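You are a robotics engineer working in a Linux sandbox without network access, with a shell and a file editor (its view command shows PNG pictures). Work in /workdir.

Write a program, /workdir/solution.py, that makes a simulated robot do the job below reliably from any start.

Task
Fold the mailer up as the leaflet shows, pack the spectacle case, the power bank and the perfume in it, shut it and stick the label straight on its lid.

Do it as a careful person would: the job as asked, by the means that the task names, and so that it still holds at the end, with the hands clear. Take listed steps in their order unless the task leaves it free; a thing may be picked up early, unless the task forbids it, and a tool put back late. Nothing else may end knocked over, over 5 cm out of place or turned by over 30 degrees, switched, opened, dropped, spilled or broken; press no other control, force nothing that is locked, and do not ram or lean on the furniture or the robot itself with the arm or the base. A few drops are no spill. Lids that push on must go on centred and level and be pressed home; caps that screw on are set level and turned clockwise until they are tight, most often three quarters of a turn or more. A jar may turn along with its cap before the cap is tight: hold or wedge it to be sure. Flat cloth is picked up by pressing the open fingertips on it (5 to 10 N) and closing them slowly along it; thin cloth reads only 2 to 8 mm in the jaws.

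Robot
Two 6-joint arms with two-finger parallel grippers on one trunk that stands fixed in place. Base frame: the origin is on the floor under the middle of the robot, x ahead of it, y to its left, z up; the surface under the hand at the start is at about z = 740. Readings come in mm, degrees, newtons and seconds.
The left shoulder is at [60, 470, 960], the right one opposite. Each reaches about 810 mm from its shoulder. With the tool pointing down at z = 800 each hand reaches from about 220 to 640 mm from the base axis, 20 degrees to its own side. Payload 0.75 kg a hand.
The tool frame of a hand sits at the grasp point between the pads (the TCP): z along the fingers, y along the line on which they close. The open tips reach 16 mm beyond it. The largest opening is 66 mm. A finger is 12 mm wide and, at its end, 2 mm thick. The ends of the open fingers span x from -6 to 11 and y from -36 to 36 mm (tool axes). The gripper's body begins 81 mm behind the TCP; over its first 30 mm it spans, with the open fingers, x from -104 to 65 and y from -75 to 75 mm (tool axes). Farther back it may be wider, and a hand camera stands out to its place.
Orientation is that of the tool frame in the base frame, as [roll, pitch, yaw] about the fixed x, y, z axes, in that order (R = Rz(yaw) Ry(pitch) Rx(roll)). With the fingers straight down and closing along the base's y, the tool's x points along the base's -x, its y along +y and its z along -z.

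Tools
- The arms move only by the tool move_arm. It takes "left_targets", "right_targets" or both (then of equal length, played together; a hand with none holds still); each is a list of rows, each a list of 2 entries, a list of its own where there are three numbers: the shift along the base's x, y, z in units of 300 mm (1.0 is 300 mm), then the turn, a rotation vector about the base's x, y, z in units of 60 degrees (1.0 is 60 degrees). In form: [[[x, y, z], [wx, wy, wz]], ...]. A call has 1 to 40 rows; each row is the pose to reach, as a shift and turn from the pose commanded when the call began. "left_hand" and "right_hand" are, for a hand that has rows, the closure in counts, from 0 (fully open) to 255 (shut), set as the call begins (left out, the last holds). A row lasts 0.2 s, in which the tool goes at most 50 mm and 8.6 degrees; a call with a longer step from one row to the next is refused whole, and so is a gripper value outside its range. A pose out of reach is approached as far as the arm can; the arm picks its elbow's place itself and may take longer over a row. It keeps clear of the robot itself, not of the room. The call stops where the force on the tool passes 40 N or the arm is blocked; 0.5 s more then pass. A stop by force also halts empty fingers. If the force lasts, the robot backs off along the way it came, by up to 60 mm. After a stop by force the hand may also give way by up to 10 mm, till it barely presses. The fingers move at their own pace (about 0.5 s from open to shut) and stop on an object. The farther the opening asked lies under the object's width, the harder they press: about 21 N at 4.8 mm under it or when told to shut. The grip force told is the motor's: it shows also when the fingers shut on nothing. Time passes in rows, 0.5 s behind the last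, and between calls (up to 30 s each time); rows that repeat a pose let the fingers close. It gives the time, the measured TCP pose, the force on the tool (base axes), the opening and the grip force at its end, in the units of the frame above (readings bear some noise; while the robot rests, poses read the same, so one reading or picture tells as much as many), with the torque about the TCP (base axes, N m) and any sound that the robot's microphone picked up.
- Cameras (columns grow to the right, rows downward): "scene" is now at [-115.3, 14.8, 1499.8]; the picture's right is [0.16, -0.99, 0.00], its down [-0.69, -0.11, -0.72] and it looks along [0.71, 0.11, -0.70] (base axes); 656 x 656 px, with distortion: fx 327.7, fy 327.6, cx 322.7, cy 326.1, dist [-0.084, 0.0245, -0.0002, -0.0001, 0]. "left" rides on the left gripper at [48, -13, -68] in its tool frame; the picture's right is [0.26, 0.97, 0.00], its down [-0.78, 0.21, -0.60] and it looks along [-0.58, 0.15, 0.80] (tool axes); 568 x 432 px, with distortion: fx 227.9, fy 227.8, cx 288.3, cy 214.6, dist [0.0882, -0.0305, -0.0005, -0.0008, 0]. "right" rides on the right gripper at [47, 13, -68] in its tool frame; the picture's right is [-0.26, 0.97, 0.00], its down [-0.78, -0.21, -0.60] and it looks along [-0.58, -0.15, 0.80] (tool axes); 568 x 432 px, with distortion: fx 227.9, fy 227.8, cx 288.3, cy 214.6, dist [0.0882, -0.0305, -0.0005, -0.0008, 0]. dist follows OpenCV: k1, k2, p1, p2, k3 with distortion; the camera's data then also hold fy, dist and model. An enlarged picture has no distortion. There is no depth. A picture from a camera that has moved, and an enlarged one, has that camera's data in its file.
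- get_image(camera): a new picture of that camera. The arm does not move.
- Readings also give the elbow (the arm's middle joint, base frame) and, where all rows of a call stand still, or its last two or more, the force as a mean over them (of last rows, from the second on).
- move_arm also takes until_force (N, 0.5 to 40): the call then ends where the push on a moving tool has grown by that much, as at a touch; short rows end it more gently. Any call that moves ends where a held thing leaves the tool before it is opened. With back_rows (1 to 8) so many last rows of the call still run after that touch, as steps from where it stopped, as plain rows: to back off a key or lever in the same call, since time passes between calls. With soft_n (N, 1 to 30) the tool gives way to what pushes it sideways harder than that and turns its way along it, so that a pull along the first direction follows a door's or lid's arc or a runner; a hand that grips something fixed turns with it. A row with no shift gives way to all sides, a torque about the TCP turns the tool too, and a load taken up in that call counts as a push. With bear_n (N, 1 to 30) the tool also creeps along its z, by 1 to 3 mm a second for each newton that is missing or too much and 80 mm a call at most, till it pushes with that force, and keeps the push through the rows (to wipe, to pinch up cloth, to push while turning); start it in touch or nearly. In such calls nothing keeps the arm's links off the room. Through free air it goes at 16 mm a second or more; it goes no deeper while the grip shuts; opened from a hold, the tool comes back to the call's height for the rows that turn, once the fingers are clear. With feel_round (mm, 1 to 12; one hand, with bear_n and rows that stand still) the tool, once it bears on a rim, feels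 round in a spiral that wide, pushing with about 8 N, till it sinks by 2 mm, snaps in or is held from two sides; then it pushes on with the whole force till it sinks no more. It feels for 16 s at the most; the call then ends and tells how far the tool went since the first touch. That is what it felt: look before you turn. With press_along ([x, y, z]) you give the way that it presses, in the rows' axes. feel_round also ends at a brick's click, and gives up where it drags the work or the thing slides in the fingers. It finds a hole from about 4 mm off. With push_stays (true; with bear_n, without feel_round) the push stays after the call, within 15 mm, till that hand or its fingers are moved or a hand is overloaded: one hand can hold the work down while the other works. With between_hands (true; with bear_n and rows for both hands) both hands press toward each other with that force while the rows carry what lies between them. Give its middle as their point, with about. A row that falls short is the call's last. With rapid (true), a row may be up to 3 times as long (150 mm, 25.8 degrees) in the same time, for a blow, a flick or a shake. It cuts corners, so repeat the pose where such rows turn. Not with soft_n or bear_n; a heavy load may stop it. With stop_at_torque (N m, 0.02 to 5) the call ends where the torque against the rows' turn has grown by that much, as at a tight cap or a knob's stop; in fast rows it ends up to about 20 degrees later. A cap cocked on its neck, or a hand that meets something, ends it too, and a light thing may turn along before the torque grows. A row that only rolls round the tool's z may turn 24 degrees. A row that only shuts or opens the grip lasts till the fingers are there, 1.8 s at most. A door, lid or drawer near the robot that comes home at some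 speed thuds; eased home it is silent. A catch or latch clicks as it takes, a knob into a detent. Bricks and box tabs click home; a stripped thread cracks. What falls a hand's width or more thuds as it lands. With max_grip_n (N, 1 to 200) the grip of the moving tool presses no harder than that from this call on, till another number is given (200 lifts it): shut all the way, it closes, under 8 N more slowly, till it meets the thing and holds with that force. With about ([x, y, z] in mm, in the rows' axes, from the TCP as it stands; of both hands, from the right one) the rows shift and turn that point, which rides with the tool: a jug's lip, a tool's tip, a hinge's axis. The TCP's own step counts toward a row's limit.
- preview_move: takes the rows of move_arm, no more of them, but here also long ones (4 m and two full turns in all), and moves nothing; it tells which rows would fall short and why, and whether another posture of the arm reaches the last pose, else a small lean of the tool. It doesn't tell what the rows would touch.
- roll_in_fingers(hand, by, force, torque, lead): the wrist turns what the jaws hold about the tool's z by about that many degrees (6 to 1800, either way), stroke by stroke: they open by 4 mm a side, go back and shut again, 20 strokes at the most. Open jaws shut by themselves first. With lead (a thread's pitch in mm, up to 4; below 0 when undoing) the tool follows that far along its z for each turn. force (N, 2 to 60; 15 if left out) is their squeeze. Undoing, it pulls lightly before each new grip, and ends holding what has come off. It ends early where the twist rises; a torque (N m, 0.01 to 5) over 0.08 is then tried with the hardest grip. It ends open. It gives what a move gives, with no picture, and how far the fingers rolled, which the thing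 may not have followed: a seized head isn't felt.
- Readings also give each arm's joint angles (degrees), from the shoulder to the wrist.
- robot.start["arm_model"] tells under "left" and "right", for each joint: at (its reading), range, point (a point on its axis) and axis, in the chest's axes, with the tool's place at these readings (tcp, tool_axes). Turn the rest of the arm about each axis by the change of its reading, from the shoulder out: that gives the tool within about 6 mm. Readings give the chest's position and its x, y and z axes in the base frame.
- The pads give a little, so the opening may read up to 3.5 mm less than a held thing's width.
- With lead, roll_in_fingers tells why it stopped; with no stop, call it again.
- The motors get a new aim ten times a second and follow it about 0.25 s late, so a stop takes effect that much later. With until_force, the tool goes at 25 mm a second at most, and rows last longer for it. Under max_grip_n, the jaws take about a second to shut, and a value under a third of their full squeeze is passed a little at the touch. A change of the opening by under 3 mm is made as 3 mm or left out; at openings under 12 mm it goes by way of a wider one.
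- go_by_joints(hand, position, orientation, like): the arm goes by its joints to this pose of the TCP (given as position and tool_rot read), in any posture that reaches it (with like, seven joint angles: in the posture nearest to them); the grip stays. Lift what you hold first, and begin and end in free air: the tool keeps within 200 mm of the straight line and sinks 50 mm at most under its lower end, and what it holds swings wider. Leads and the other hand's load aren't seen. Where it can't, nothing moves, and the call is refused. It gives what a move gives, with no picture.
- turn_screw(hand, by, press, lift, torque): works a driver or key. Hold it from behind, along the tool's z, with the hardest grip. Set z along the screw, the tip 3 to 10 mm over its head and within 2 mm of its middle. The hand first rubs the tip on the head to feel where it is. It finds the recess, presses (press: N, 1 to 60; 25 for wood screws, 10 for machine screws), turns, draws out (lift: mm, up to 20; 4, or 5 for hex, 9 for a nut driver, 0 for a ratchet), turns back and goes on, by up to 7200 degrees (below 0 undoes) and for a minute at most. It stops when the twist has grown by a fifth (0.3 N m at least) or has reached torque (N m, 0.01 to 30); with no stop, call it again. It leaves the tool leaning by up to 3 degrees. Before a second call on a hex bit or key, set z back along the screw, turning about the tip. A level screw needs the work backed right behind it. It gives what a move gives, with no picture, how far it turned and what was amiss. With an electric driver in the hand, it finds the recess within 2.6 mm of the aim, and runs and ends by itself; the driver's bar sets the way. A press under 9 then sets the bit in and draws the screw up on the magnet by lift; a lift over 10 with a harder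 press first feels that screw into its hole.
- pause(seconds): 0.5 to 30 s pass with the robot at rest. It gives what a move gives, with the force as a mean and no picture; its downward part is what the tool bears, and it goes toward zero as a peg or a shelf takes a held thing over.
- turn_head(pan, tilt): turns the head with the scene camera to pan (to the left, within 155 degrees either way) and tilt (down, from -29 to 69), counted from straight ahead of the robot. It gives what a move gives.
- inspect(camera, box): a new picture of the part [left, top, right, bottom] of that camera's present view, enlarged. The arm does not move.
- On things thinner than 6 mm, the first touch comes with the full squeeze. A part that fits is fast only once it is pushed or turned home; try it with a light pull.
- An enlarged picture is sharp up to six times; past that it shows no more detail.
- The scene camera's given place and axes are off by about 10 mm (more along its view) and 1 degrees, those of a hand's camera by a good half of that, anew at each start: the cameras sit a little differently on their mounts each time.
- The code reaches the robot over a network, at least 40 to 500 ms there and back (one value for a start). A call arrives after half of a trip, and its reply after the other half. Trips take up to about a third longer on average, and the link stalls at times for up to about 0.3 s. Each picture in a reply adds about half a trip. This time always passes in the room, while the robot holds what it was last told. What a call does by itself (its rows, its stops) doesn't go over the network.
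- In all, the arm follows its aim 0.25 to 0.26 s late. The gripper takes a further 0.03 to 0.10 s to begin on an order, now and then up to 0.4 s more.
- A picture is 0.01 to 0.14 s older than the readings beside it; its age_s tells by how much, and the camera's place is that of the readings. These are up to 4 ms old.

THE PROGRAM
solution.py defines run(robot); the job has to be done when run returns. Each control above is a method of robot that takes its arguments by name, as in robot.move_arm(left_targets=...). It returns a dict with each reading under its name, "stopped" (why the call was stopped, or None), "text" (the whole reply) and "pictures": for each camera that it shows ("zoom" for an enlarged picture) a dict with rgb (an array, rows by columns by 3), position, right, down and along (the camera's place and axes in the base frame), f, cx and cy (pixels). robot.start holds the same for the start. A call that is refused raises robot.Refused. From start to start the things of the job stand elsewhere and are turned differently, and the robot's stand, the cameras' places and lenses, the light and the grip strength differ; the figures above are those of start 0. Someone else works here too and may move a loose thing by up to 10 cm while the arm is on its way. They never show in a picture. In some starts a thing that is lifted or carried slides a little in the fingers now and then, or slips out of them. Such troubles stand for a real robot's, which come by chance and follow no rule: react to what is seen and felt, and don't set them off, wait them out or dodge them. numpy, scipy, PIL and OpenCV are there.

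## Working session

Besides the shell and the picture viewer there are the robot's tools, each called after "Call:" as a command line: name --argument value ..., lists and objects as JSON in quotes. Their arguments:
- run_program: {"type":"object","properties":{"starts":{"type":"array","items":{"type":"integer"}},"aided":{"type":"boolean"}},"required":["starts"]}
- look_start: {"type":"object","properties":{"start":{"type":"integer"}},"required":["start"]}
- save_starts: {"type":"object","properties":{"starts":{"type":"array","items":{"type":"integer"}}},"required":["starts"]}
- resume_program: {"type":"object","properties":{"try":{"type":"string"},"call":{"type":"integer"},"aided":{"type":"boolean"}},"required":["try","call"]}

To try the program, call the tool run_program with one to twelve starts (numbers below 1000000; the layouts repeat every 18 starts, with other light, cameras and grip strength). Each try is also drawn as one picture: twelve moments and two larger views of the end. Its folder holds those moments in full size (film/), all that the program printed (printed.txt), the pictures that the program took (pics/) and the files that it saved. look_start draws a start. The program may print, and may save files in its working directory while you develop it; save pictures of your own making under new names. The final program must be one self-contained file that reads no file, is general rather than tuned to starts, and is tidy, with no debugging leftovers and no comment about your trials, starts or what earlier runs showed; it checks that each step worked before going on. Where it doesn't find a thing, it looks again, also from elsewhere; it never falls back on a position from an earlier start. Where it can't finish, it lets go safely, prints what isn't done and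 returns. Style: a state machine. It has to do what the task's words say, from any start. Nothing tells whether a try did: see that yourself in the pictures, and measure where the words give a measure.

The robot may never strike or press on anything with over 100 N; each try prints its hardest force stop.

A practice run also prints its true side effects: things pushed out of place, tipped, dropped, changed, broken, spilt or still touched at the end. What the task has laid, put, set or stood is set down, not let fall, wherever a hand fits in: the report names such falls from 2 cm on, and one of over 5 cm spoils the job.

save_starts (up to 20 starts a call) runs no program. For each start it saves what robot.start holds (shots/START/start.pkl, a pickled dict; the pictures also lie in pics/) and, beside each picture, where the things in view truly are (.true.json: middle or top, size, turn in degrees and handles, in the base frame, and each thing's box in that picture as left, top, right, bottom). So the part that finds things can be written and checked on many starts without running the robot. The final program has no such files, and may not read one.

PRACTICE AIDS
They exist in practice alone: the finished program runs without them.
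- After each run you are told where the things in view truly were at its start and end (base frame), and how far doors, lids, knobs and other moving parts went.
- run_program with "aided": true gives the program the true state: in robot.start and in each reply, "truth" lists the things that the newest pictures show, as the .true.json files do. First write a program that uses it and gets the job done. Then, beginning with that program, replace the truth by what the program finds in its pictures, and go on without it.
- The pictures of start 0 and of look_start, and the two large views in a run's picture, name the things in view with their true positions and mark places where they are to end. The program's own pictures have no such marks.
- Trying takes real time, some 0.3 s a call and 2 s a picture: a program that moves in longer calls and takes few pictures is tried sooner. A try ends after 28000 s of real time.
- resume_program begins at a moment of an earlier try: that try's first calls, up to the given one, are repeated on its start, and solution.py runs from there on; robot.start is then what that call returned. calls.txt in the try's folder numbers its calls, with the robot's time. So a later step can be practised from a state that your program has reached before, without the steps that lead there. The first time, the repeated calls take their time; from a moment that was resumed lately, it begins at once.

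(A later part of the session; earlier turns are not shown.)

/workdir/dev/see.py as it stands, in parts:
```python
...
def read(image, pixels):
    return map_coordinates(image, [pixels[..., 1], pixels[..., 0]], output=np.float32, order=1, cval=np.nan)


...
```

```bash
cd /workdir/dev && cat job0.py job.py dev_st.py main.py dbg.py
```

```text
# ---------------------------------------------------------------- the job

# Where each hand looks at the blank from: fingertip x, y, z by the blank's axes; heading, lean and roll of the left hand.
STATIONS = ((70, 90, 170, -60, 10, -90), (40, 120, 130, -90, 40, -90), (-40, 40, 110, -40, 45, -50),
            (130, 60, 120, -130, 40, -130), (20, 20, 100, -90, 25, -150), (-30, 180, 110, -60, 20, -40),
            (150, 10, 110, -70, 35, -80), (0, 200, 100, -100, 45, -110), (-60, 0, 120, -20, 30, -110),
            (60, 100, 80, -80, 5, -30))


class Setup:
    """Finds the blank and learns from it where the hands and the cameras truly are."""

    def __init__(self, robot):
        self.robot, self.rig = robot, Rig(robot)
        self.arms = self.rig.arms
        self.box, self.angles = None, dict.fromkeys(WHOLE, 0.0)
        self.covers = {}        # the corners, in the mailer's axes, of what lies in it or on it

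    def park(self, *hands):
        self.rig.move({hand: self.rig.by_joints(hand, (vec(270, 440 * SIDE[hand], 1040), DOWN)) for hand in hands})

    def views(self, hand, middle, half):
        """Pictures of the table on a hand's side: first the scene camera's, then that hand's from several places."""
        self.park(hand)
        yield self.rig.look("scene", middle, half)
        for x, y in ((270, 440), (250, 270), (360, 400)):
            self.rig.go(hand, *self.rig.by_joints(hand, (vec(x, y * SIDE[hand], 1010), DOWN)))
            yield self.rig.look(hand)

    def survey(self):
        for hand in HANDS:
            self.rig.jump(hand, self.arms[hand].pose())
        self.park(*HANDS)
        for pan, tilt in ((5, 56), (25, 50), (-20, 50)):
            self.rig.take(self.robot.turn_head(pan=pan, tilt=tilt))
            self.box, score = find_blank(self.rig.look("scene"))
            if score > 0.5:
                return
        raise Trouble("the flat mailer is not in sight")

    def calibrate(self):
        rig, rough, sightings = self.rig, self.box, []
        for hand in HANDS:
            s, arm, own = SIDE[hand], self.arms[hand], []
            for x, y, z, heading, lean, roll in STATIONS:
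                pose = pose_at(self.box.at(x, s * y, z), leaning(s * heading, lean, s * roll))
                if arm.room(*pose) < 8:
                    continue
                rig.go(hand, *rig.by_joints(hand, pose))
                arm.learn_sag()
                view = rig.look(hand)
                if own:
                    sighting = Sighting(view, self.box, (30, 20, 12, 6, 3, 2) if len(own) < 3 else (12, 6, 3, 2))
                else:
                    sighting = Sighting(view, find_blank(view)[0] or self.box, (45, 30, 20, 12, 6, 3, 2))
                if sighting.count < 40:
                    continue
                own.append(sighting)
                self.box, misses = adjust_arms(self.arms, sightings + own, self.box, rough)
                arm.aim = arm.pose(arm.aim_q)
            if len(own) < 5:
                raise Trouble(f"the {hand} hand's camera does not see the mailer well")
            sightings += own
            self.park(hand)
        say('cal', misses)
        for arm in self.arms.values():
            arm.aim = arm.pose(arm.aim_q)
        view = rig.look("scene", self.box.at(90, 0, 0), 290)
        seen = find_blank(view)[0]
        require(seen and seen.near(rough, 15, 5), "the mailer has moved")
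        pose = self.box.camera_seeing(seen, view.pose)
        view.pose = pose
        by = fit_outline(view, lambda v: view.project(self.box.at(FLAT_EDGES), moved(pose, v)), vec(30, 30, 30, 2, 2, 2),
                         (20, 10, 5, 2))[0]
        pose = moved(pose, by)
        rig.scene_error = np.r_[pose[0] - view.told[0], rotvec(pose[1] @ view.told[1].T)]
        rig.scene.pose = moved(rig.scene.told, rig.scene_error)
        if np.linalg.norm(rig.scene_error[:3]) > 45 or np.linalg.norm(rig.scene_error[3:]) > 4 or np.median(misses) > 2:
            raise Trouble("the cameras do not agree on where the mailer is")

    def see(self, *creases):
        """Measures where the mailer is and how the named creases stand. Gives what the picture shows."""
        shape = Shape(self.box, self.angles)
        for margin in (50, 150):
            points = shape.points()
            low, high = points.min(0), points.max(0)
            view = self.rig.look("scene", (low + high) / 2, max(180, (high - low).max() / 2) + margin)
            seen = Evidence(view, [self.box.at(corners) for corners in self.covers.values()])
            shape = seen.measure(shape, creases)
            self.seen(shape, creases, seen.misfit(shape))
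            if seen.misfit(shape) < 0.1:
                self.box, self.angles = shape.place, shape.angles
                return seen
        raise Trouble("the mailer does not look as it should")

    def expect(self, limits, *creases):
        """Checks by sight that creases stand within limits, and measures others along with them."""
        self.angles.update({name: np.mean(limit) for name, limit in limits.items()})
        self.see(*creases, *limits)
        for name, (low, high) in limits.items():
            if not low <= self.angles[name] <= high:
                raise Trouble(f"the {name} crease stands at {self.angles[name]:.0f} degrees")


# ---------------------------------------------------------------- the state machine

# Where the mailer is to stand for each stage (x, y, turn), and the zones round it (x from, x to, y from, y to, in its
# axes) that its flaps and the hands then need.
FLAPS, WALLS = (-56, 56, -228, 228), (-62, 70, -105, 105)
STANDS = {"back wall": ((315, 0, 20), (FLAPS, (59, 295, -140, 140))),
          "front wall": ((414, 10, -2), (FLAPS, (-110, 80, -240, 0))),
          "left side": ((390, -5, -16), (FLAPS, (-30, 60, 0, 275))),
          "right flap": ((390, 125, 16), (WALLS, (-20, 70, -344, 0))),
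          "right roll": ((390, 75, 16), (WALLS, (-90, 20, -285, 0))),
          "packing": ((380, 20, 0), (WALLS,))}

# What a state does, the creases to look at after trouble, and the state in which to go on then, if another.
State = namedtuple("State", "action creases fallback", defaults=[None])


class Job(Labeller):
    """Each state does one step and checks it. After trouble the hands withdraw and the step is tried anew."""

    def __init__(self, robot):
        super().__init__(robot)
        self.stands = {}

    def do_plan(self):
        """Chooses places for the mailer that keep clear of the goods and the label's feeder."""
        edge = np.array([(a, b, 0) for t in np.linspace(-0.5, 0.5, 15) for s in (-0.5, 0.5) for a, b in ((t, s), (s, t))])
        things = np.vstack([self.seek_good(good).at(edge * good.size) for good in GOODS]
                           + [self.seek_label().at(edge * [120, 118, 0] + [51, 0, 0])])
        self.park(*HANDS)

        def clearance(place, zones):
            x, y, _ = place.local(things).T
            return min(np.max([x0 - x, x - x1, y0 - y, y - y1], 0).min() for x0, x1, y0, y1 in zones)

        for stage, (usual, zones) in STANDS.items():
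            places = [Place(*usual).changed((0, y, 0)) for y in sorted(range(-40, 61, 5), key=abs)]
            self.stands[stage] = max(places, key=lambda place: min(15, clearance(place, zones)))
            say('   stand', stage, self.stands[stage].origin, clearance(self.stands[stage], zones))

    def bring_blank(self, stage, *creases):
        """Drags the blank till it lies near its place."""
        for _ in range(3):
            if self.box.near(self.stands[stage], 14, 4):
                return
            self.drag(self.stands[stage])
            self.see(*creases)
        require(self.box.near(self.stands[stage], 30, 8), "the mailer does not slide")

    def bring_box(self, hand, grip, stage, force, *creases):
        """Slides the mailer to its place by the hand that pinches it."""
        self.carry(hand, grip, self.stands[stage], force)
        self.see(*creases)
        require(self.box.near(self.stands[stage], 25, 7), "the mailer does not slide")

    def do_lid_edge(self):
        for _ in range(5):
            self.bring_blank("back wall", "lid")
            if self.angles["lid"] + self.angles["back"] >= 2.5:
                return
            self.lift_lid()
            self.see("lid")
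        require(self.angles["lid"] >= 2.5, "the lid has fallen back flat")

    def do_back_wall(self):
        self.raise_back_wall()
        self.clear()
        self.expect({"back": (26, 70)})

    def do_front_edge(self):
        self.bring_blank("front wall", "back")
        for _ in range(4):
            if self.angles["front"] >= 6:
                return
            self.lift_front_wall()
            self.see("front", "back")
        require(self.angles["front"] >= 6, "the front wall has fallen back flat")

    def do_front_wall(self):
        self.raise_front_wall()
        self.clear()
        self.angles.update({f"{side} front ear": -41.0 for side in HANDS})
        self.expect({"front": (82, 102)}, "back")

    def do_front_ear(self, side):
        hand, holder = self.pair(side)
        self.take_front_wall(holder)
        self.fold_front_ear(hand)
        self.expect({f"{side} front ear": (72, 108)}, "back")

    def do_back_ear(self, side):
        hand, holder = self.pair(side)
        self.take_front_wall(holder)
        self.fold_back_ear(hand, self.angles["back"])
        self.expect({f"{side} back ear": (68, 108)}, "back")

    def do_left_flap(self):
        holder, hinge, (point, R) = self.right, Crease((59, 45, 0), (-1, 0, 0), 0), self.wall_grip()
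        self.take_front_wall(holder)
        self.bring_box(holder, (point, R), "left side", 14, "back")
        self.raise_side(self.left, holder, (point, R), (hinge.carry(16, point), hinge.turn(16) @ R), 8)
        self.leave_front_wall(holder)
        self.expect({"left outer": (30, 70), "left top": (15, 70)}, "back")

    def do_left_roll(self):
        holder, rest, heard = self.right, self.angles["back"], self.rig.clicks
        self.take_back_ear(holder, rest)
        self.draw_back_wall(holder, rest, 68)
        self.roll_side(self.left, lambda: self.draw_back_wall(holder, 68, 86))
        self.latch(self.left, heard)
        self.leave_back_ear(holder)
        self.rolled("left")

    def do_right_flap(self):
        holder, hinge, (point, R) = self.left, Crease((0, 99.4, 0), (0, -1, 0), 0), self.roll_grip()
        self.take_roll(holder)
        self.bring_box(holder, (point, R), "right flap", 10, "back", "lid")
        self.raise_side(self.right, holder, (point, R), (hinge.carry(7, vec(*point)), self.roll_grip(10)[1]), 19)
        self.expect({"right outer": (30, 70), "right top": (15, 70)})

    def do_right_roll(self):
        heard = self.rig.clicks
        self.take_roll(self.left)
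        self.bring_box(self.left, self.roll_grip(), "right roll", 14, "right outer", "right top")
        self.roll_side(self.right, lambda: None)
        self.latch(self.right, heard)
        self.leave_roll(self.right)
        self.rolled("right")

    def rolled(self, side):
        self.angles.update({"front": 90.0, "back": 90.0, f"{side} front ear": 90.0, f"{side} back ear": 90.0,
                            f"{side} outer": 90.0, f"{side} top": 85.0, f"{side} inner": 95.0})

    def do_place(self):
        self.take_roll(self.left)
        self.carry(self.left, self.roll_grip(), self.stands["packing"], 4)
        self.leave_roll(self.left)
        self.clear()
        self.expect({"left outer": (80, 100), "right outer": (80, 100)}, "lid")
        self.park(*HANDS)

    def do_pack(self, good):
        self.put_good(good, self.take_good(good))
        self.park("left")
        self.check_packed(good)

    def do_wing(self, side):
        hand, holder = self.pair(side)
        self.fold_wing(hand, holder, self.angles["lid"])
        self.clear()
        self.expect({f"{side} wing": (78, 108)}, "lid")

    def do_tuck(self):
        self.hold_rim(self.right)
        self.crease_tuck(self.left, self.angles["lid"])
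        self.expect({"tuck": (28, 62)}, "lid")

    def do_shut(self):
        self.hold_rim(self.right)
        self.steer_tuck(self.left, self.angles["lid"], self.angles["tuck"])
        self.right.let_go(130)
        self.holding["right"] = None
        self.clear()
        self.angles.update({"lid": 90.0, "tuck": 90.0})
        lines = self.box.at(level_grid((-48, -70), (45, 71), LID_TOP, 2))
        edge = self.see().edge_along(lines)
        say('   lid edge', round(edge, 2))
        require(edge < 0.1, "the lid has sprung open")

    def do_peel(self):
        self.park(*HANDS)
        self.peel_label()

    def do_lay(self):
        self.lay_label(self.aim_label())

    def do_press(self):
        self.press_label()
        self.park(*HANDS)
        self.check_label()

    def pair(self, side):
        """The hand on a side and the other one."""
        return self.hands[::SIDE[side]]

    def withdraw(self, keep=()):
        """Lets go of everything, but for what the hands to keep are carrying, and takes both hands off the mailer."""
        self.rig.take(self.robot.pause(seconds=1.5))
        if self.arms["left"].gap < 12:
            self.taken.pop("left", None)
        for hand in self.hands:
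            (p, R), name = hand.arm.pose(), hand.name
            hand.arm.trim = np.zeros(3)
            self.rig.go(name, (p, R))
            if name in self.taken:
                hand.rise(150, step=12)
                if name not in keep:
                    self.put_back(name)
            elif p[2] < TABLE + 150:
                self.rig.grip(name, min(OPEN, hand.arm.gap + 20), max_grip_n=200)
                self.rig.go(name, (p - R[:, 2] * 30 + UP * 20, R), step=12)
                hand.rise(150, step=20)
            self.holding[name] = None
        if self.box:
            self.clear(*[hand for hand in self.hands if hand.name not in self.taken])

    def recover(self, state):
        self.withdraw(keep=["right"])
        if state.creases is not None:
            self.see(*state.creases)

    def states(self):
        """The states by name, in their order."""
        ears = (("front", self.do_front_ear), ("back", self.do_back_ear))
        return {
            "find the mailer": State(self.survey, None),
            "calibrate": State(self.calibrate, None, "find the mailer"),
            "find the other things": State(self.do_plan, None),
            "lift the lid": State(self.do_lid_edge, ["lid"]),
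            "raise the back wall": State(self.do_back_wall, ["back", "lid"], "lift the lid"),
            "lift the front wall": State(self.do_front_edge, ["front", "back"]),
            "raise the front wall": State(self.do_front_wall, ["front", "back"], "lift the front wall"),
            **{f"fold the {side} {end} ear": State(partial(action, side), ["front", "back", f"{side} {end} ear"])
               for side in HANDS[::-1] for end, action in ears},
            "raise the left flap": State(self.do_left_flap, ["back", "left outer", "left top"]),
            "roll the left wall": State(self.do_left_roll, ["back", "left outer", "left top"]),
            "raise the right flap": State(self.do_right_flap, ["right outer", "right top"]),
            "roll the right wall": State(self.do_right_roll, ["right outer", "right top"]),
            "place the mailer": State(self.do_place, ["lid"]),
            **{f"pack the {good.name}": State(partial(self.do_pack, good), ["lid"]) for good in GOODS},
            **{f"fold the {side} wing": State(partial(self.do_wing, side), ["lid", f"{side} wing"]) for side in HANDS},
            "fold the tuck": State(self.do_tuck, ["lid", "tuck"]),
            "shut the lid": State(self.do_shut, ["lid", "tuck"]),
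            "peel the label": State(self.do_peel, []),
            "lay the label": State(self.do_lay, None),
            "press the label on": State(self.do_press, None),
        }

    def run(self, step="find the mailer"):
        states, troubles, recovering = self.states(), Counter(), False
        order = [*states, "done"]
        while step != "done":
            try:
                if recovering:
                    self.recover(states[step])
                    step, recovering = states[step].fallback or step, False
                else:
                    self.enter(step)
                    states[step].action()
                    step = order[order.index(step) + 1]
            except (Trouble, self.robot.Refused) as trouble:
                say(f"TROUBLE {step}: {trouble}")
                self.mark('trouble', self.left)
                troubles[step] += 1
                recovering = True
                if troubles[step] >= TRIES:
                    with suppress(Trouble, self.robot.Refused):
                        self.withdraw()
                    print(f"Stopped, as {trouble}. Not done: " + ", ".join(order[order.index(step):-1]) + ".")
                    return
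        print("The mailer is folded, packed, shut and labelled.")
def st(tag,h,off=TIP,names=None,at=(20,0,50,230)):
    j=JOB[0]; snap(tag,*at); say(tag,h.name[0],h.where(off),'F',h.mirror*(j.box.R.T@h.arm.force),'g',h.arm.gap,angles(names),true_mailer(),'t',TRUTH['mailer']['tilt'])
def cam(tag,h,off=TIP,box=(150,60,450,290),names=None):
    j=JOB[0]; r=j.robot.inspect(camera=h.name,box=list(box)); LOG.append(dict(name=str(tag),pic=r['pictures']['zoom']))
def true_place():
    T=TRUTH; m=T['mailer']; c=np.array(m['centre'][:2]); a=m['yaw']+90; d=[]
    for n,(X,Y) in {'mailer left outer wall':(0,98),'mailer right outer wall':(0,-98),'mailer front wall':(-59,0),'mailer back wall':(59,0)}.items():
        if n in T and T[n]['t']==m['t']: p=np.array(T[n]['pivot'][:2])-c; d.append(wrap(np.degrees(np.arctan2(p[1],p[0])-np.arctan2(Y,X))-a))
    return vec(*c,a+np.clip(np.mean(d),-.5,.5) if d else a)
def truth_box(j):
    snap('truth',20,0,40,260); t=true_place()
    if not hasattr(j,'bias'): j.bias=vec(*j.box.origin[:2],j.box.angle)-t
    j.box=Place(*(t+j.bias)); say('box',t+j.bias,angles())
def now(name,default=0): return TRUTH['mailer '+name]['now']
SKIP=set()
def _mark(j,tag,h,off=TIP,**k):
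    if tag not in SKIP or k: st(tag,h,off)
    for n,t in TRUTH.items():
        ab=''.join(w[0] for w in n.split()[1:])+('' if n!='mailer lid' else 'id')
        if ab in k and t['t']==NOW[0] and abs(t['now']-k[ab])>28: raise Trouble(f'{n} is {t["now"]}')
Folder.mark=_mark
TN={'front':'front wall','back':'back wall','lid':'lid','tuck':'tuck flap'}
for _s in HANDS: TN.update({f'{_s} front ear':f'{_s} front ear',f'{_s} back ear':f'{_s} back ear',f'{_s} outer':f'{_s} outer wall',f'{_s} top':f'{_s} wall top',f'{_s} inner':f'{_s} inner wall',f'{_s} wing':f'{_s} lid wing'})
def tru(n): t=TRUTH.get('mailer '+TN[n]); return '-' if not t else f"{t['now']:.0f}{'' if t['t']==NOW[0] else '?'}"
def _seen(j,sh,names,mis):
    LOG[-1].update(name='see '+j.state[-12:],shape=(vec(*sh.place.origin[:2],sh.place.angle),dict(sh.angles)),names=names)
    p=vec(*sh.place.origin[:2],sh.place.angle)
    say('   see',len(LOG)-1,p,p-true_place() if 'mailer' in TRUTH else '',f'{mis:.3f}',' '.join(f"{n}={sh.angles[n]:.0f}/{tru(n)}" for n in names),'tilt',TRUTH['mailer']['tilt'] if 'mailer' in TRUTH else '')
def _enter(j,state):
    j.state=state; n=j.entered=getattr(j,'entered',-1)+1
    if state==STOP_AT: raise SystemExit
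    if j.box is not None and not j.__dict__.pop('fresh',0): checkpoint(str(n))
    say('##',n,state,NOW[0],angles()); save()
def _mark2(j,tag,h,off=TIP,**k):
    if 'mailer' not in TRUTH or j.box is None: return
    if 'label' in j.state:
        a=h.arm; j.rig.look('scene',a.point()*[1,1,0]+vec(0,40*(a.point()[1]>-150),820),100,name=tag); t=TRUTH['label']; say('  ',tag,'tip',a.point(),'F',a.force,'g',a.gap,'lab',vec(*t['centre']),t['yaw'],t['tilt'])
    elif tag in SKIP: say('  ',tag,h.name[0],h.where(off),'F',h.mirror*(j.box.R.T@h.arm.force),'g',h.arm.gap)
    else: snap(tag,20,0,50,230); say('  ',tag,len(LOG)-1,h.name[0],h.where(off),'F',h.mirror*(j.box.R.T@h.arm.force),'g',h.arm.gap,angles(),true_mailer(),'t',TRUTH['mailer']['tilt'])
Job.seen=_seen; Job.enter=_enter; Job.mark=_mark2
@guarded
def run(robot):
    j=JOB[0]=Job(robot); state='find the mailer'
    if restore(j): state=globals().get('FROM') or j.state; j.fresh=1; j.entered-=1
    try: j.run(state)
    except SystemExit: pass
    say('END',j.state,angles())


# ---- development only
import pickle, base64, zlib, time
np.set_printoptions(precision=1,suppress=True,linewidth=200)
_out=open('out.txt','w'); LOG=[]; TRUTH={}; CALLS=[0]; NOW=[0]; JOB=[None]; RESUME=None
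def say(*a): print(*[round(float(x),1) if isinstance(x,(float,np.floating)) else x for x in a],file=_out,flush=True)
def note(r):
    NOW[0]=r.get('t',NOW[0])
    for x in (r.get('truth') or []): TRUTH[x['name']]=dict(x,t=NOW[0])
class Spy:
    def __init__(s,robot): s._r=robot; s.start=robot.start; s.Refused=robot.Refused
    def __getattr__(s,name):
        f=getattr(s._r,name)
        def g(**k):
            CALLS[0]+=1
            r=f(**k); note(r)
            if r.get('stopped') and 'as much as was asked' not in r['stopped']: say('   STOP',CALLS[0],r['stopped'][:160])
            if name=='move_arm':
                for line in r['text'].split('\n'):
                    if any(w in line for w in ('sound','click','short','thud','left the tool','itself')): say('   TEXT',CALLS[0],line[:200])
            return r
        return g
_look=Rig.look
def _logged(rig,camera,at=None,half=None,name=None):
    v=_look(rig,camera,at,half); j=JOB[0]
    LOG.append(dict(name=name or getattr(j,'state',''),cam=camera,call=CALLS[0],pic=dict(rgb=v.rgb,f=v.focal[0],fy=v.focal[1],cx=v.centre[0],cy=v.centre[1],dist=v.dist,position=v.pose[0],right=v.pose[1][:,0],down=v.pose[1][:,1],along=v.pose[1][:,2]),
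       told=v.told,mount=getattr(v,'mount',None),truth=dict(TRUTH),now=NOW[0],q={h:a.q for h,a in rig.arms.items()},pose={h:a.pose() for h,a in rig.arms.items()},gap={h:a.gap for h,a in rig.arms.items()},errors={h:a.errors.copy() for h,a in rig.arms.items()},
       box=None if j is None or j.box is None else (*j.box.origin[:2],j.box.angle)))
    return v
Rig.look=_logged
def snap(name,X=0,Y=0,Z=40,half=190):
    j=JOB[0]; return j.rig.look('scene',j.box.at(X,Y,Z),half,name=str(name))
def save(): pickle.dump(LOG,open('log.pkl','wb'))
def angles(only=None):
    ab=lambda n:''.join(w[0] for w in n.split()[1:])+('' if n!='mailer lid' else 'id')
    return ' '.join(f"{ab(n)}={t['now']:.0f}{'' if t['t']==NOW[0] else '?'}" for n,t in sorted(TRUTH.items()) if 'now' in t and (ab(n) in only.split() if only else abs(t['now'])>0.6))
def true_mailer():
    m=TRUTH['mailer']; return vec(m['centre'][0],m['centre'][1],m['yaw']+90)
def plain(x):
    if isinstance(x,View): return ('View',dict(x.__dict__,rgb=np.zeros(x.rgb.shape,np.uint8),light=None,brown=None,smooth=None))
    if type(x).__module__==Place.__module__ and hasattr(x,'__dict__'): return (type(x).__name__,{k:plain(v) for k,v in x.__dict__.items() if k not in('robot','reply')})
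    if isinstance(x,dict): return {k:plain(v) for k,v in x.items()}
    if isinstance(x,list): return [plain(v) for v in x]
    return x
def unplain(x):
    if isinstance(x,tuple) and len(x)==2 and isinstance(x[0],str) and isinstance(x[1],dict):
        o=object.__new__(globals()[x[0]]); o.__dict__.update({k:unplain(v) for k,v in x[1].items()}); return o
    if isinstance(x,dict): return {k:unplain(v) for k,v in x.items()}
    if isinstance(x,list): return [unplain(v) for v in x]
    return x
def checkpoint(name):
    j=JOB[0]; j.rig.take(j.robot.pause(seconds=0.5))
    d=plain({k:v for k,v in j.__dict__.items() if k not in('robot','arms','left','right','hands')})
    open(f'ck_{name}.txt','w').write(f"{CALLS[0]} "+base64.b64encode(zlib.compress(pickle.dumps((d,TRUTH)))).decode()); say('## checkpoint',name,CALLS[0],NOW[0])
def restore(j):
    if not RESUME: return False
    n,b=RESUME.split(); CALLS[0]=int(n); d,T=pickle.loads(zlib.decompress(base64.b64decode(b))); TRUTH.update(T); d=unplain(d)
    rig=d.pop('rig')
    for h in HANDS: j.arms[h].__dict__.update(rig.arms[h].__dict__)
    j.rig.__dict__.update({k:v for k,v in rig.__dict__.items() if k!='arms'}); j.__dict__.update(d)
    return True
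def guarded(f):
    def run(robot):
        note(robot.start); t=time.time()
        try: f(Spy(robot))
        except Trouble as e: say('TROUBLE',e)
        except Exception:
            import traceback; say(traceback.format_exc()); print('EXC',traceback.format_exc()[-300:])
        save(); say('real',round(time.time()-t),'robot',NOW[0],'calls',CALLS[0])
    return run
```

```bash
cd /workdir/dev && for f in ../runs/07[0-2]_start*/out.txt; do echo $f; grep -E "squeezed .*liw|lean-?[0-9]|r61|r72" $f | grep -vE "^   squeezed [0-9]+ .*liw=[0-9]\b" | sed -E 's/(bw|fw|lbe|lfe|rbe|rfe|llw|rlw|lid)=[-0-9]+\?? ?//g' | cut -c1-130 | tail -22; done 2>/dev/null | head -150
```

```text
../runs/070_start5/out.txt
../runs/071_start0/out.txt
../runs/071_start16/out.txt
   squeezed 63 l [-0.7 90.8 33.5] F [ 5.4 -4.8  1.4] g 20.8 liw=66 low=89 lwt=96 row=1 [397. -10. -19.] t 1
   lean8 l [-2.2 93.2 31.4] F [ 5.8 -3.9 -0.6] g 14.5
   lean0 l [-1.5 95.1 32.4] F [-4.9  4.2  7.5] g 11.7
   lean-9 l [ 8.1 95.7 42. ] F [-5.2  6.8 15. ] g 12.8
../runs/071_start3/out.txt
   squeezed 57 l [-10.2  94.   24.2] F [ 4.6 -3.9 -3.1] g 8.4 liw=118 low=90 lwt=61 [393.  -4. -16.] t 0
   lean8 l [-10.2  93.   24.1] F [ 6.  -6.1 -5.5] g 10.6
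   lean0 l [-10.4  94.4  24.7] F [-5.3  2.2  0.3] g 8.2
   lean-9 l [-9.1 94.3 27.7] F [-7.3  7.1  5.6] g 9.5
   lean11 l [-9.6 92.  24.8] F [ 6.4 -7.  -6.1] g 12.9
   lean0 l [-9.7 94.4 24.9] F [-3.7  3.   0.3] g 8.2
   lean-12 l [-8.8 95.5 28.5] F [-8.9  8.8  7.4] g 12.2
   squeezed 70 l [-12.4  94.   22.3] F [ 3.7 -4.2 -5.2] g 8.4 liw=120 low=90 lwt=59 [391.  -4. -16.] t 1
   lean8 l [-12.5  93.3  20.6] F [ 6.4 -5.9 -6.6] g 10.1
   lean0 l [-11.1  94.5  22.9] F [-3.8  3.9  1.1] g 8.6
   lean-9 l [-9.1 94.4 27.7] F [-7.3  6.9  7.2] g 9.7
   lean11 l [-10.8  92.6  21.7] F [ 5.3 -6.1 -6. ] g 12.9
   lean0 l [-10.9  94.6  22.8] F [-4.6  3.3 -0.3] g 8.4
   lean-12 l [-7.2 95.4 29.5] F [-7.7  8.8  8.3] g 12.5
../runs/071_start5/out.txt
   squeezed 55 l [-8.1 93.5 25.9] F [ 1.2 -1.6  1.2] g 15.6 liw=95 low=90 lwt=75 [386.  -2. -11.] t 0
   lean8 l [-7.4 96.2 25.9] F [ 1.4 -1.7  1.6] g 10.5
   lean0 l [-6.9 96.8 25.3] F [-5.7  6.9  5.8] g 8.5
   lean-9 l [-6.4 97.3 26.3] F [-7.2  9.8  7. ] g 10.0
   squeezed 69 r [-9.5 88.9 26.6] F [ 2.9 -4.4 -1. ] g 18.2 liw=100 low=90 lwt=81 riw=84 row=89 rwt=83 [391.  69.  15.] t 0
   lean8 r [-9.3 92.3 27.3] F [ 3.7 -4.9 -0.7] g 10.2
   lean0 r [-9.3 93.2 26.9] F [-6.3  5.   6.3] g 8.5
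   lean-9 r [-8.5 93.5 28.3] F [-7.1  8.2  6.5] g 10.0
   squeezed 92 l [ 48.2  60.3 115.3] F [ 6.  -2.7 -0.5] g 7.5 liw=99? low=90? lwt=88 riw=99 row=90 rwt=80 [383.  15.  -5.] t 0
   squeezed 94 r [ 48.8  57.9 116.9] F [ 5.6 -2.1 -1.1] g 6.6 liw=92 low=90 lwt=88 riw=99? row=90? rwt=88 [381.  15.  -6.] t 0
../runs/071_start7/out.txt
   squeezed 63 l [-10.   91.6  26.7] F [ 2.2 -2.5 -2. ] g 8.3 liw=110 low=90 lwt=70 [390.  -5. -17.] t 0
   lean8 l [-9.8 90.6 26.8] F [ 2.9 -5.7 -0.1] g 9.9
   lean0 l [-9.7 91.5 26. ] F [-3.7  3.1  2.2] g 8.3
   lean-9 l [-8.4 91.2 29.7] F [-7.8  6.8  7.9] g 9.5
   squeezed 77 r [-7.7 88.7 31.5] F [ 4.  -2.8 -0.6] g 17.8 liw=100 low=90 lwt=80 riw=78 row=89 rwt=87 [393.  83.  16.] t 0
   lean8 r [-7.  91.  32.2] F [ 2.9 -3.4  1.4] g 12.2
   lean0 r [-7.5 93.  31.5] F [-4.4  3.6  4.6] g 8.5
   lean-9 r [-7.  92.8 32.7] F [-6.6  8.1  4.9] g 9.5
../runs/071_start8/out.txt
   squeezed 66 l [-8.6 92.6 29.4] F [-0.1 -1.4 -0.2] g 8.3 liw=110 low=90 lwt=70 row=1 [395. -11. -18.] t 0
   lean8 l [-8.2 91.8 28.9] F [ 3.8 -5.6  0.4] g 10.1
   lean0 l [-6.7 92.6 30.2] F [-4.7  3.8  4.4] g 8.6
   lean-9 l [-6.2 92.9 31.7] F [-6.9  6.1  5.8] g 9.6
   squeezed 80 r [-9.5 91.7 24.7] F [ 2.1 -2.9  2. ] g 8.3 liw=99 low=90 lwt=82 riw=109 row=90 rwt=71 [394.  79.  16.] t 0
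   lean8 r [-9.5 90.9 24.5] F [ 7.1 -7.3 -1.7] g 10.4
   lean0 r [-9.9 92.3 24.2] F [-6.   3.2  4.5] g 8.3
   lean-9 r [-9.3 92.  27.5] F [-8.5  8.2  6.8] g 9.6
../runs/072_start0/out.txt
   r72 46 l [-10.9  80.5  69.7] F [ 1.3 -0.1  2.9] g 66.0 liw=25 low=70 lwt=85 [397.  45. -14.] t 0
   r61 47 l [-10.7  80.3  66.9] F [-5.6  3.3 22.9] g 66.0 liw=56 low=72 lwt=60 [397.  45. -14.] t 0
   squeezed 52 l [-6.4 93.  27.6] F [ 1.1 -1.6  0.8] g 18.6 liw=81 low=89 lwt=85 [398.  44. -14.] t 0
   lean8 l [-5.4 95.7 27.9] F [-0.6  0.8  4.7] g 13.6
   lean0 l [-5.3 95.  27.3] F [-5.4  4.6  5.3] g 13.0
   lean-9 l [-4.6 97.8 26.9] F [-6.3  7.8  5.5] g 10.4
   r72 59 r [-14.6  74.9  71.3] F [ 4.7 -4.   5. ] g 66.0 liw=100 low=90 lwt=80 riw=11 row=76 rwt=93 [394. 106.  15.] t 0
   r61 60 r [-14.4  75.6  63. ] F [ 5.  -5.6 12.8] g 66.0 liw=100 low=90 lwt=80 riw=75 row=80 rwt=49 [394. 106.  15.] t 0
   squeezed 65 r [-7.  95.2 25.3] F [ 2.3 -2.2 -1.2] g 8.4 liw=100 low=90 lwt=81 riw=108 row=90 rwt=72 [394. 108.  15.] t 0
   lean8 r [-6.7 94.4 25.3] F [ 5.4 -4.8 -2.5] g 10.4
   lean0 r [-7.9 95.5 24.9] F [-3.4  5.4  1. ] g 8.4
   lean-9 r [-7.1 95.3 27.7] F [-7.7 10.4  5.4] g 9.6
   squeezed 88 l [ 52.9  55.1 116.8] F [ 5.3 -3.7  0.2] g 6.4 liw=98? low=90? lwt=81 riw=100 row=90 rwt=79 [386.  16.  -1.] t 0
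   squeezed 90 r [ 57.   56.3 123.1] F [ 4.4 -1.  -0.3] g 6.6 liw=98 low=90 lwt=81 riw=100? row=90? rwt=79 [386.  16.   0.] t 0
../runs/072_start16/out.txt
   r72 53 l [-14.8  79.7  69.5] F [ 0.7 -1.6  3.4] g 66.0 liw=36 low=71 lwt=76 [393.  -6. -16.] t 0
   r61 54 l [-14.8  79.5  67.7] F [-8.2  5.3 23.7] g 66.0 liw=54 low=73 lwt=62 [393.  -6. -16.] t 0
   squeezed 59 l [-8.8 93.3 27.2] F [ 1.1 -1.2 -1.5] g 8.5 liw=110 low=90 lwt=70 [394.  -7. -17.] t 0
   lean8 l [-8.6 92.5 26.9] F [ 7.5 -7.2 -3.2] g 10.3
   lean0 l [-8.6 93.4 26.5] F [-6.7  4.4  4.5] g 8.2
   lean-9 l [-8.1 93.7 27.8] F [-8.6  8.   7. ] g 9.6
   r72 66 r [-12.3  78.6  72.1] F [ 2.4 -2.8  4.9] g 66.0 liw=98 low=90 lwt=82 riw=8 row=66 rwt=98 [391.  78.  16.] t 0
   r61 67 r [-12.2  78.6  69.9] F [-5.   4.2 22.3] g 66.0 liw=98 low=90 lwt=82 riw=29 row=67 rwt=82 [391.  78.  16.] t 0
   squeezed 72 r [-2.6 88.2 37.5] F [ 6.9 -7.   2. ] g 17.6 liw=98 low=90 lwt=82 riw=73 row=89 rwt=90 [391.  78.  16.] t 0
   lean8 r [-2.7 90.1 38. ] F [ 3.9 -3.8  4.7] g 13.5
   lean0 r [-1.3 90.8 38.2] F [-5.1  6.6  8.9] g 11.8
   lean-9 r [-1.2 91.8 36.8] F [-3.6  4.3  5.8] g 9.8
../runs/072_start3/out.txt
   r72 54 l [-11.8  80.2  70. ] F [ 0.7 -1.9  5.6] g 65.9 liw=32 low=72 lwt=78 [385.  -4. -16.] t 0
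   r61 55 l [-11.8  77.2  66.8] F [-0.9 -1.3 19.6] g 65.9 liw=57 low=77 lwt=59 [385.  -4. -16.] t 0
   squeezed 60 l [-7.1 92.2 27.4] F [ 1.5 -1.9  2.5] g 14.8 liw=98 low=89 lwt=74 [385.  -4. -16.] t 0
   lean8 l [-6.6 94.1 27. ] F [ 6.3 -4.2 -3.3] g 10.3
   lean0 l [-7.4 94.5 26.5] F [-6.6  3.8  5.2] g 8.6
   r72 67 r [-14.   77.9  70.9] F [ 2.8 -2.3  4.3] g 65.9 liw=100 low=90 lwt=81 riw=10 row=71 rwt=96 [395.  78.  17.] t 0
   r61 68 r [-13.9  77.5  67.7] F [-3.5  0.9 20.6] g 65.9 liw=100 low=90 lwt=81 riw=33 row=72 rwt=78 [395.  78.  17.] t 0
   squeezed 73 r [-7.3 89.4 30.2] F [ 4.6 -5.  -1.1] g 18.8 liw=99 low=90 lwt=82 riw=78 row=89 rwt=88 [395.  78.  17.] t 0
   lean8 r [-6.6 92.1 30.7] F [ 1.7 -0.9  4.5] g 12.5
   lean0 r [-5.3 93.5 30.1] F [-6.   4.9  6.5] g 8.4
   lean-9 r [-5.3 94.1 31.2] F [-8.4  8.4  6.2] g 10.1
../runs/072_start5/out.txt
   r72 49 l [-14.9  73.6  69.5] F [ 2.7 -2.7  3.7] g 66.0 liw=35 low=72 lwt=75 [390.  13. -18.] t 0
   r61 50 l [-14.7  72.3  62.3] F [-0.6 -2.5 17.1] g 66.0 liw=84 low=78 lwt=37 [390.  13. -18.] t 0
   squeezed 55 l [-8.7 96.7 20.4] F [ 5.3 -1.9 -3.5] g 8.3 liw=112 low=90 lwt=68 [389.  12. -18.] t 0
   lean8 l [-9.1 95.6 20.6] F [ 8.1 -4.8 -4.4] g 10.7
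   lean0 l [-9.8 96.6 20.9] F [-4.3  5.   0.3] g 8.3
   lean-9 l [-8.1 96.3 25. ] F [-7.2  8.   5.3] g 9.4
   lean11 l [-8.9 94.  21.6] F [ 7.8 -4.8 -5.4] g 13.4
   lean0 l [-9.  96.2 21.2] F [-3.9  5.1  0.2] g 8.3
   lean-12 l [-7.5 96.7 27.6] F [-9.9 11.  11.6] g 11.2
   r72 63 l [-14.2  75.2  74.8] F [ 0.7 -3.   5.6] g 66.0 liw=73 low=59 lwt=41 [389.  10. -19.] t 0
   r61 64 l [-14.1  70.4  71.7] F [-1.5 -3.4 20.3] g 66.1 liw=86 low=64 lwt=29 [389.  10. -19.] t 0
   squeezed 69 l [-9.  95.5 23. ] F [ 5.4 -3.3 -4.2] g 8.3 liw=120 low=90 lwt=59 [388.  10. -19.] t 0
   lean8 l [-9.4 94.6 22.9] F [ 4.5 -4.9 -6.8] g 10.7
   lean0 l [-8.7 95.6 24. ] F [-4.4  2.2  0.6] g 8.3
   lean-9 l [-7.8 95.5 26.9] F [-6.4  6.6  3.7] g 9.4
   lean11 l [-8.7 93.2 23.9] F [ 7.  -6.8 -7.6] g 13.4
   lean0 l [-9.1 95.4 23.9] F [-5.3  3.4  1.1] g 8.2
   lean-12 l [-6.9 96.  28.8] F [-9.   9.1  8.7] g 11.4
../runs/072_start7/out.txt
   r72 54 l [-12.1  79.5  71.3] F [ 2.  -2.7  6. ] g 66.1 liw=30 low=72 lwt=80 [389. -14. -17.] t 0
   r61 55 l [-11.8  77.5  67.9] F [-0.3 -2.3 18.9] g 66.1 liw=59 low=76 lwt=58 [389. -14. -17.] t 0
   squeezed 60 l [-8.1 93.4 27.6] F [ 0.4 -2.6  1.3] g 8.5 liw=110 low=90 lwt=70 [389. -15. -17.] t 0
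   lean8 l [-8.1 92.7 27.4] F [ 3.5 -5.   0.8] g 9.5
   lean0 l [-8.2 93.2 26.7] F [-4.2  2.9  4.1] g 8.3
   lean-9 l [-6.8 93.3 30.3] F [-8.8  7.9  8.5] g 9.7
   r72 67 r [-10.8  80.2  71.3] F [ 1.4 -1.   3.9] g 66.1 liw=100 low=90 lwt=80 riw=8 row=65 rwt=98 [399.  81.  16.] t 0
   r61 68 r [-10.4  80.   69.3] F [-2.5  1.8 20.3] g 66.1 liw=100 low=90 lwt=80 riw=25 row=66 rwt=85 [399.  81.  16.] t 0
   squeezed 73 r [-6.3 88.8 30. ] F [ 3.3 -3.7  0.7] g 17.5 liw=100 low=90 lwt=80 riw=83 row=89 rwt=84 [399.  82.  17.] t 0
   lean8 r [-5.  91.7 30.7] F [ 3.5 -3.7  3.6] g 10.6
   lean0 r [-5.1 92.7 30. ] F [-6.   5.   5.6] g 8.5
   lean-9 r [-4.7 92.7 30.6] F [-6.2  7.6  4.9] g 9.7
../runs/072_start8/out.txt
```

```bash
cd /workdir/dev && python3 - <<'E'
import glob,re
for f in sorted(glob.glob('../runs/0[5-7]*_start*/out.txt')):
    L=open(f).read().split('\n'); 
    for i,l in enumerate(L):
        m=re.match(r'   squeezed \d* ?([lr]) .* g ([\d.]+) (.*)',l)
        if not m: continue
        s=m[1]; d=dict(re.findall(r'(\w+)=(-?\d+)',m[3]))
        nxt=L[i+1:i+14]
        if not nxt or 'lean' not in ''.join(nxt[:3]): continue
        seq=[]
        for n in nxt:
            k=re.match(r'   (lean-?\d+).* g ([\d.]+)',n)
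            if k: seq.append(k[1][4:]+':'+k[2])
            elif 'click' in n and 'TEXT' in n: seq.append('C'*n.count('click'))
            elif 'TROUBLE' in n: seq.append('FAIL'); break
            elif n.startswith('##'): break
        print(f[8:-8],s,'g',m[2],d.get(s+'wt'),d.get(s+'iw'),' '.join(seq))
E
```

```text
071_start16 l g 20.8 96 66 8:14.5 0:11.7 CC -9:12.8
071_start3 l g 8.4 61 118 8:10.6 0:8.2 -9:9.5 11:12.9 0:8.2 -12:12.2 FAIL
071_start3 l g 8.4 59 120 8:10.1 0:8.6 -9:9.7 11:12.9 0:8.4 -12:12.5 FAIL
071_start5 l g 15.6 75 95 8:10.5 0:8.5 CC -9:10.0
071_start5 r g 18.2 83 84 8:10.2 0:8.5 CC -9:10.0
071_start7 l g 8.3 70 110 8:9.9 0:8.3 CC -9:9.5
071_start7 r g 17.8 87 78 8:12.2 0:8.5 CC -9:9.5
071_start8 l g 8.3 70 110 8:10.1 0:8.6 CC -9:9.6
071_start8 r g 8.3 71 109 8:10.4 0:8.3 CC -9:9.6
072_start0 l g 18.6 85 81 8:13.6 0:13.0 CC -9:10.4
072_start0 r g 8.4 72 108 8:10.4 0:8.4 CC -9:9.6
072_start16 l g 8.5 70 110 8:10.3 0:8.2 CC -9:9.6
072_start16 r g 17.6 90 73 8:13.5 0:11.8 CC -9:9.8
072_start3 l g 14.8 74 98 8:10.3 CC 0:8.6
072_start3 r g 18.8 88 78 8:12.5 0:8.4 CC -9:10.1
072_start5 l g 8.3 68 112 8:10.7 0:8.3 -9:9.4 11:13.4 0:8.3 -12:11.2 FAIL
072_start5 l g 8.3 59 120 8:10.7 0:8.3 -9:9.4 11:13.4 0:8.2 -12:11.4 FAIL
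072_start7 l g 8.5 70 110 8:9.5 0:8.3 CC -9:9.7
072_start7 r g 17.5 84 83 8:10.6 0:8.5 CC -9:9.7
```

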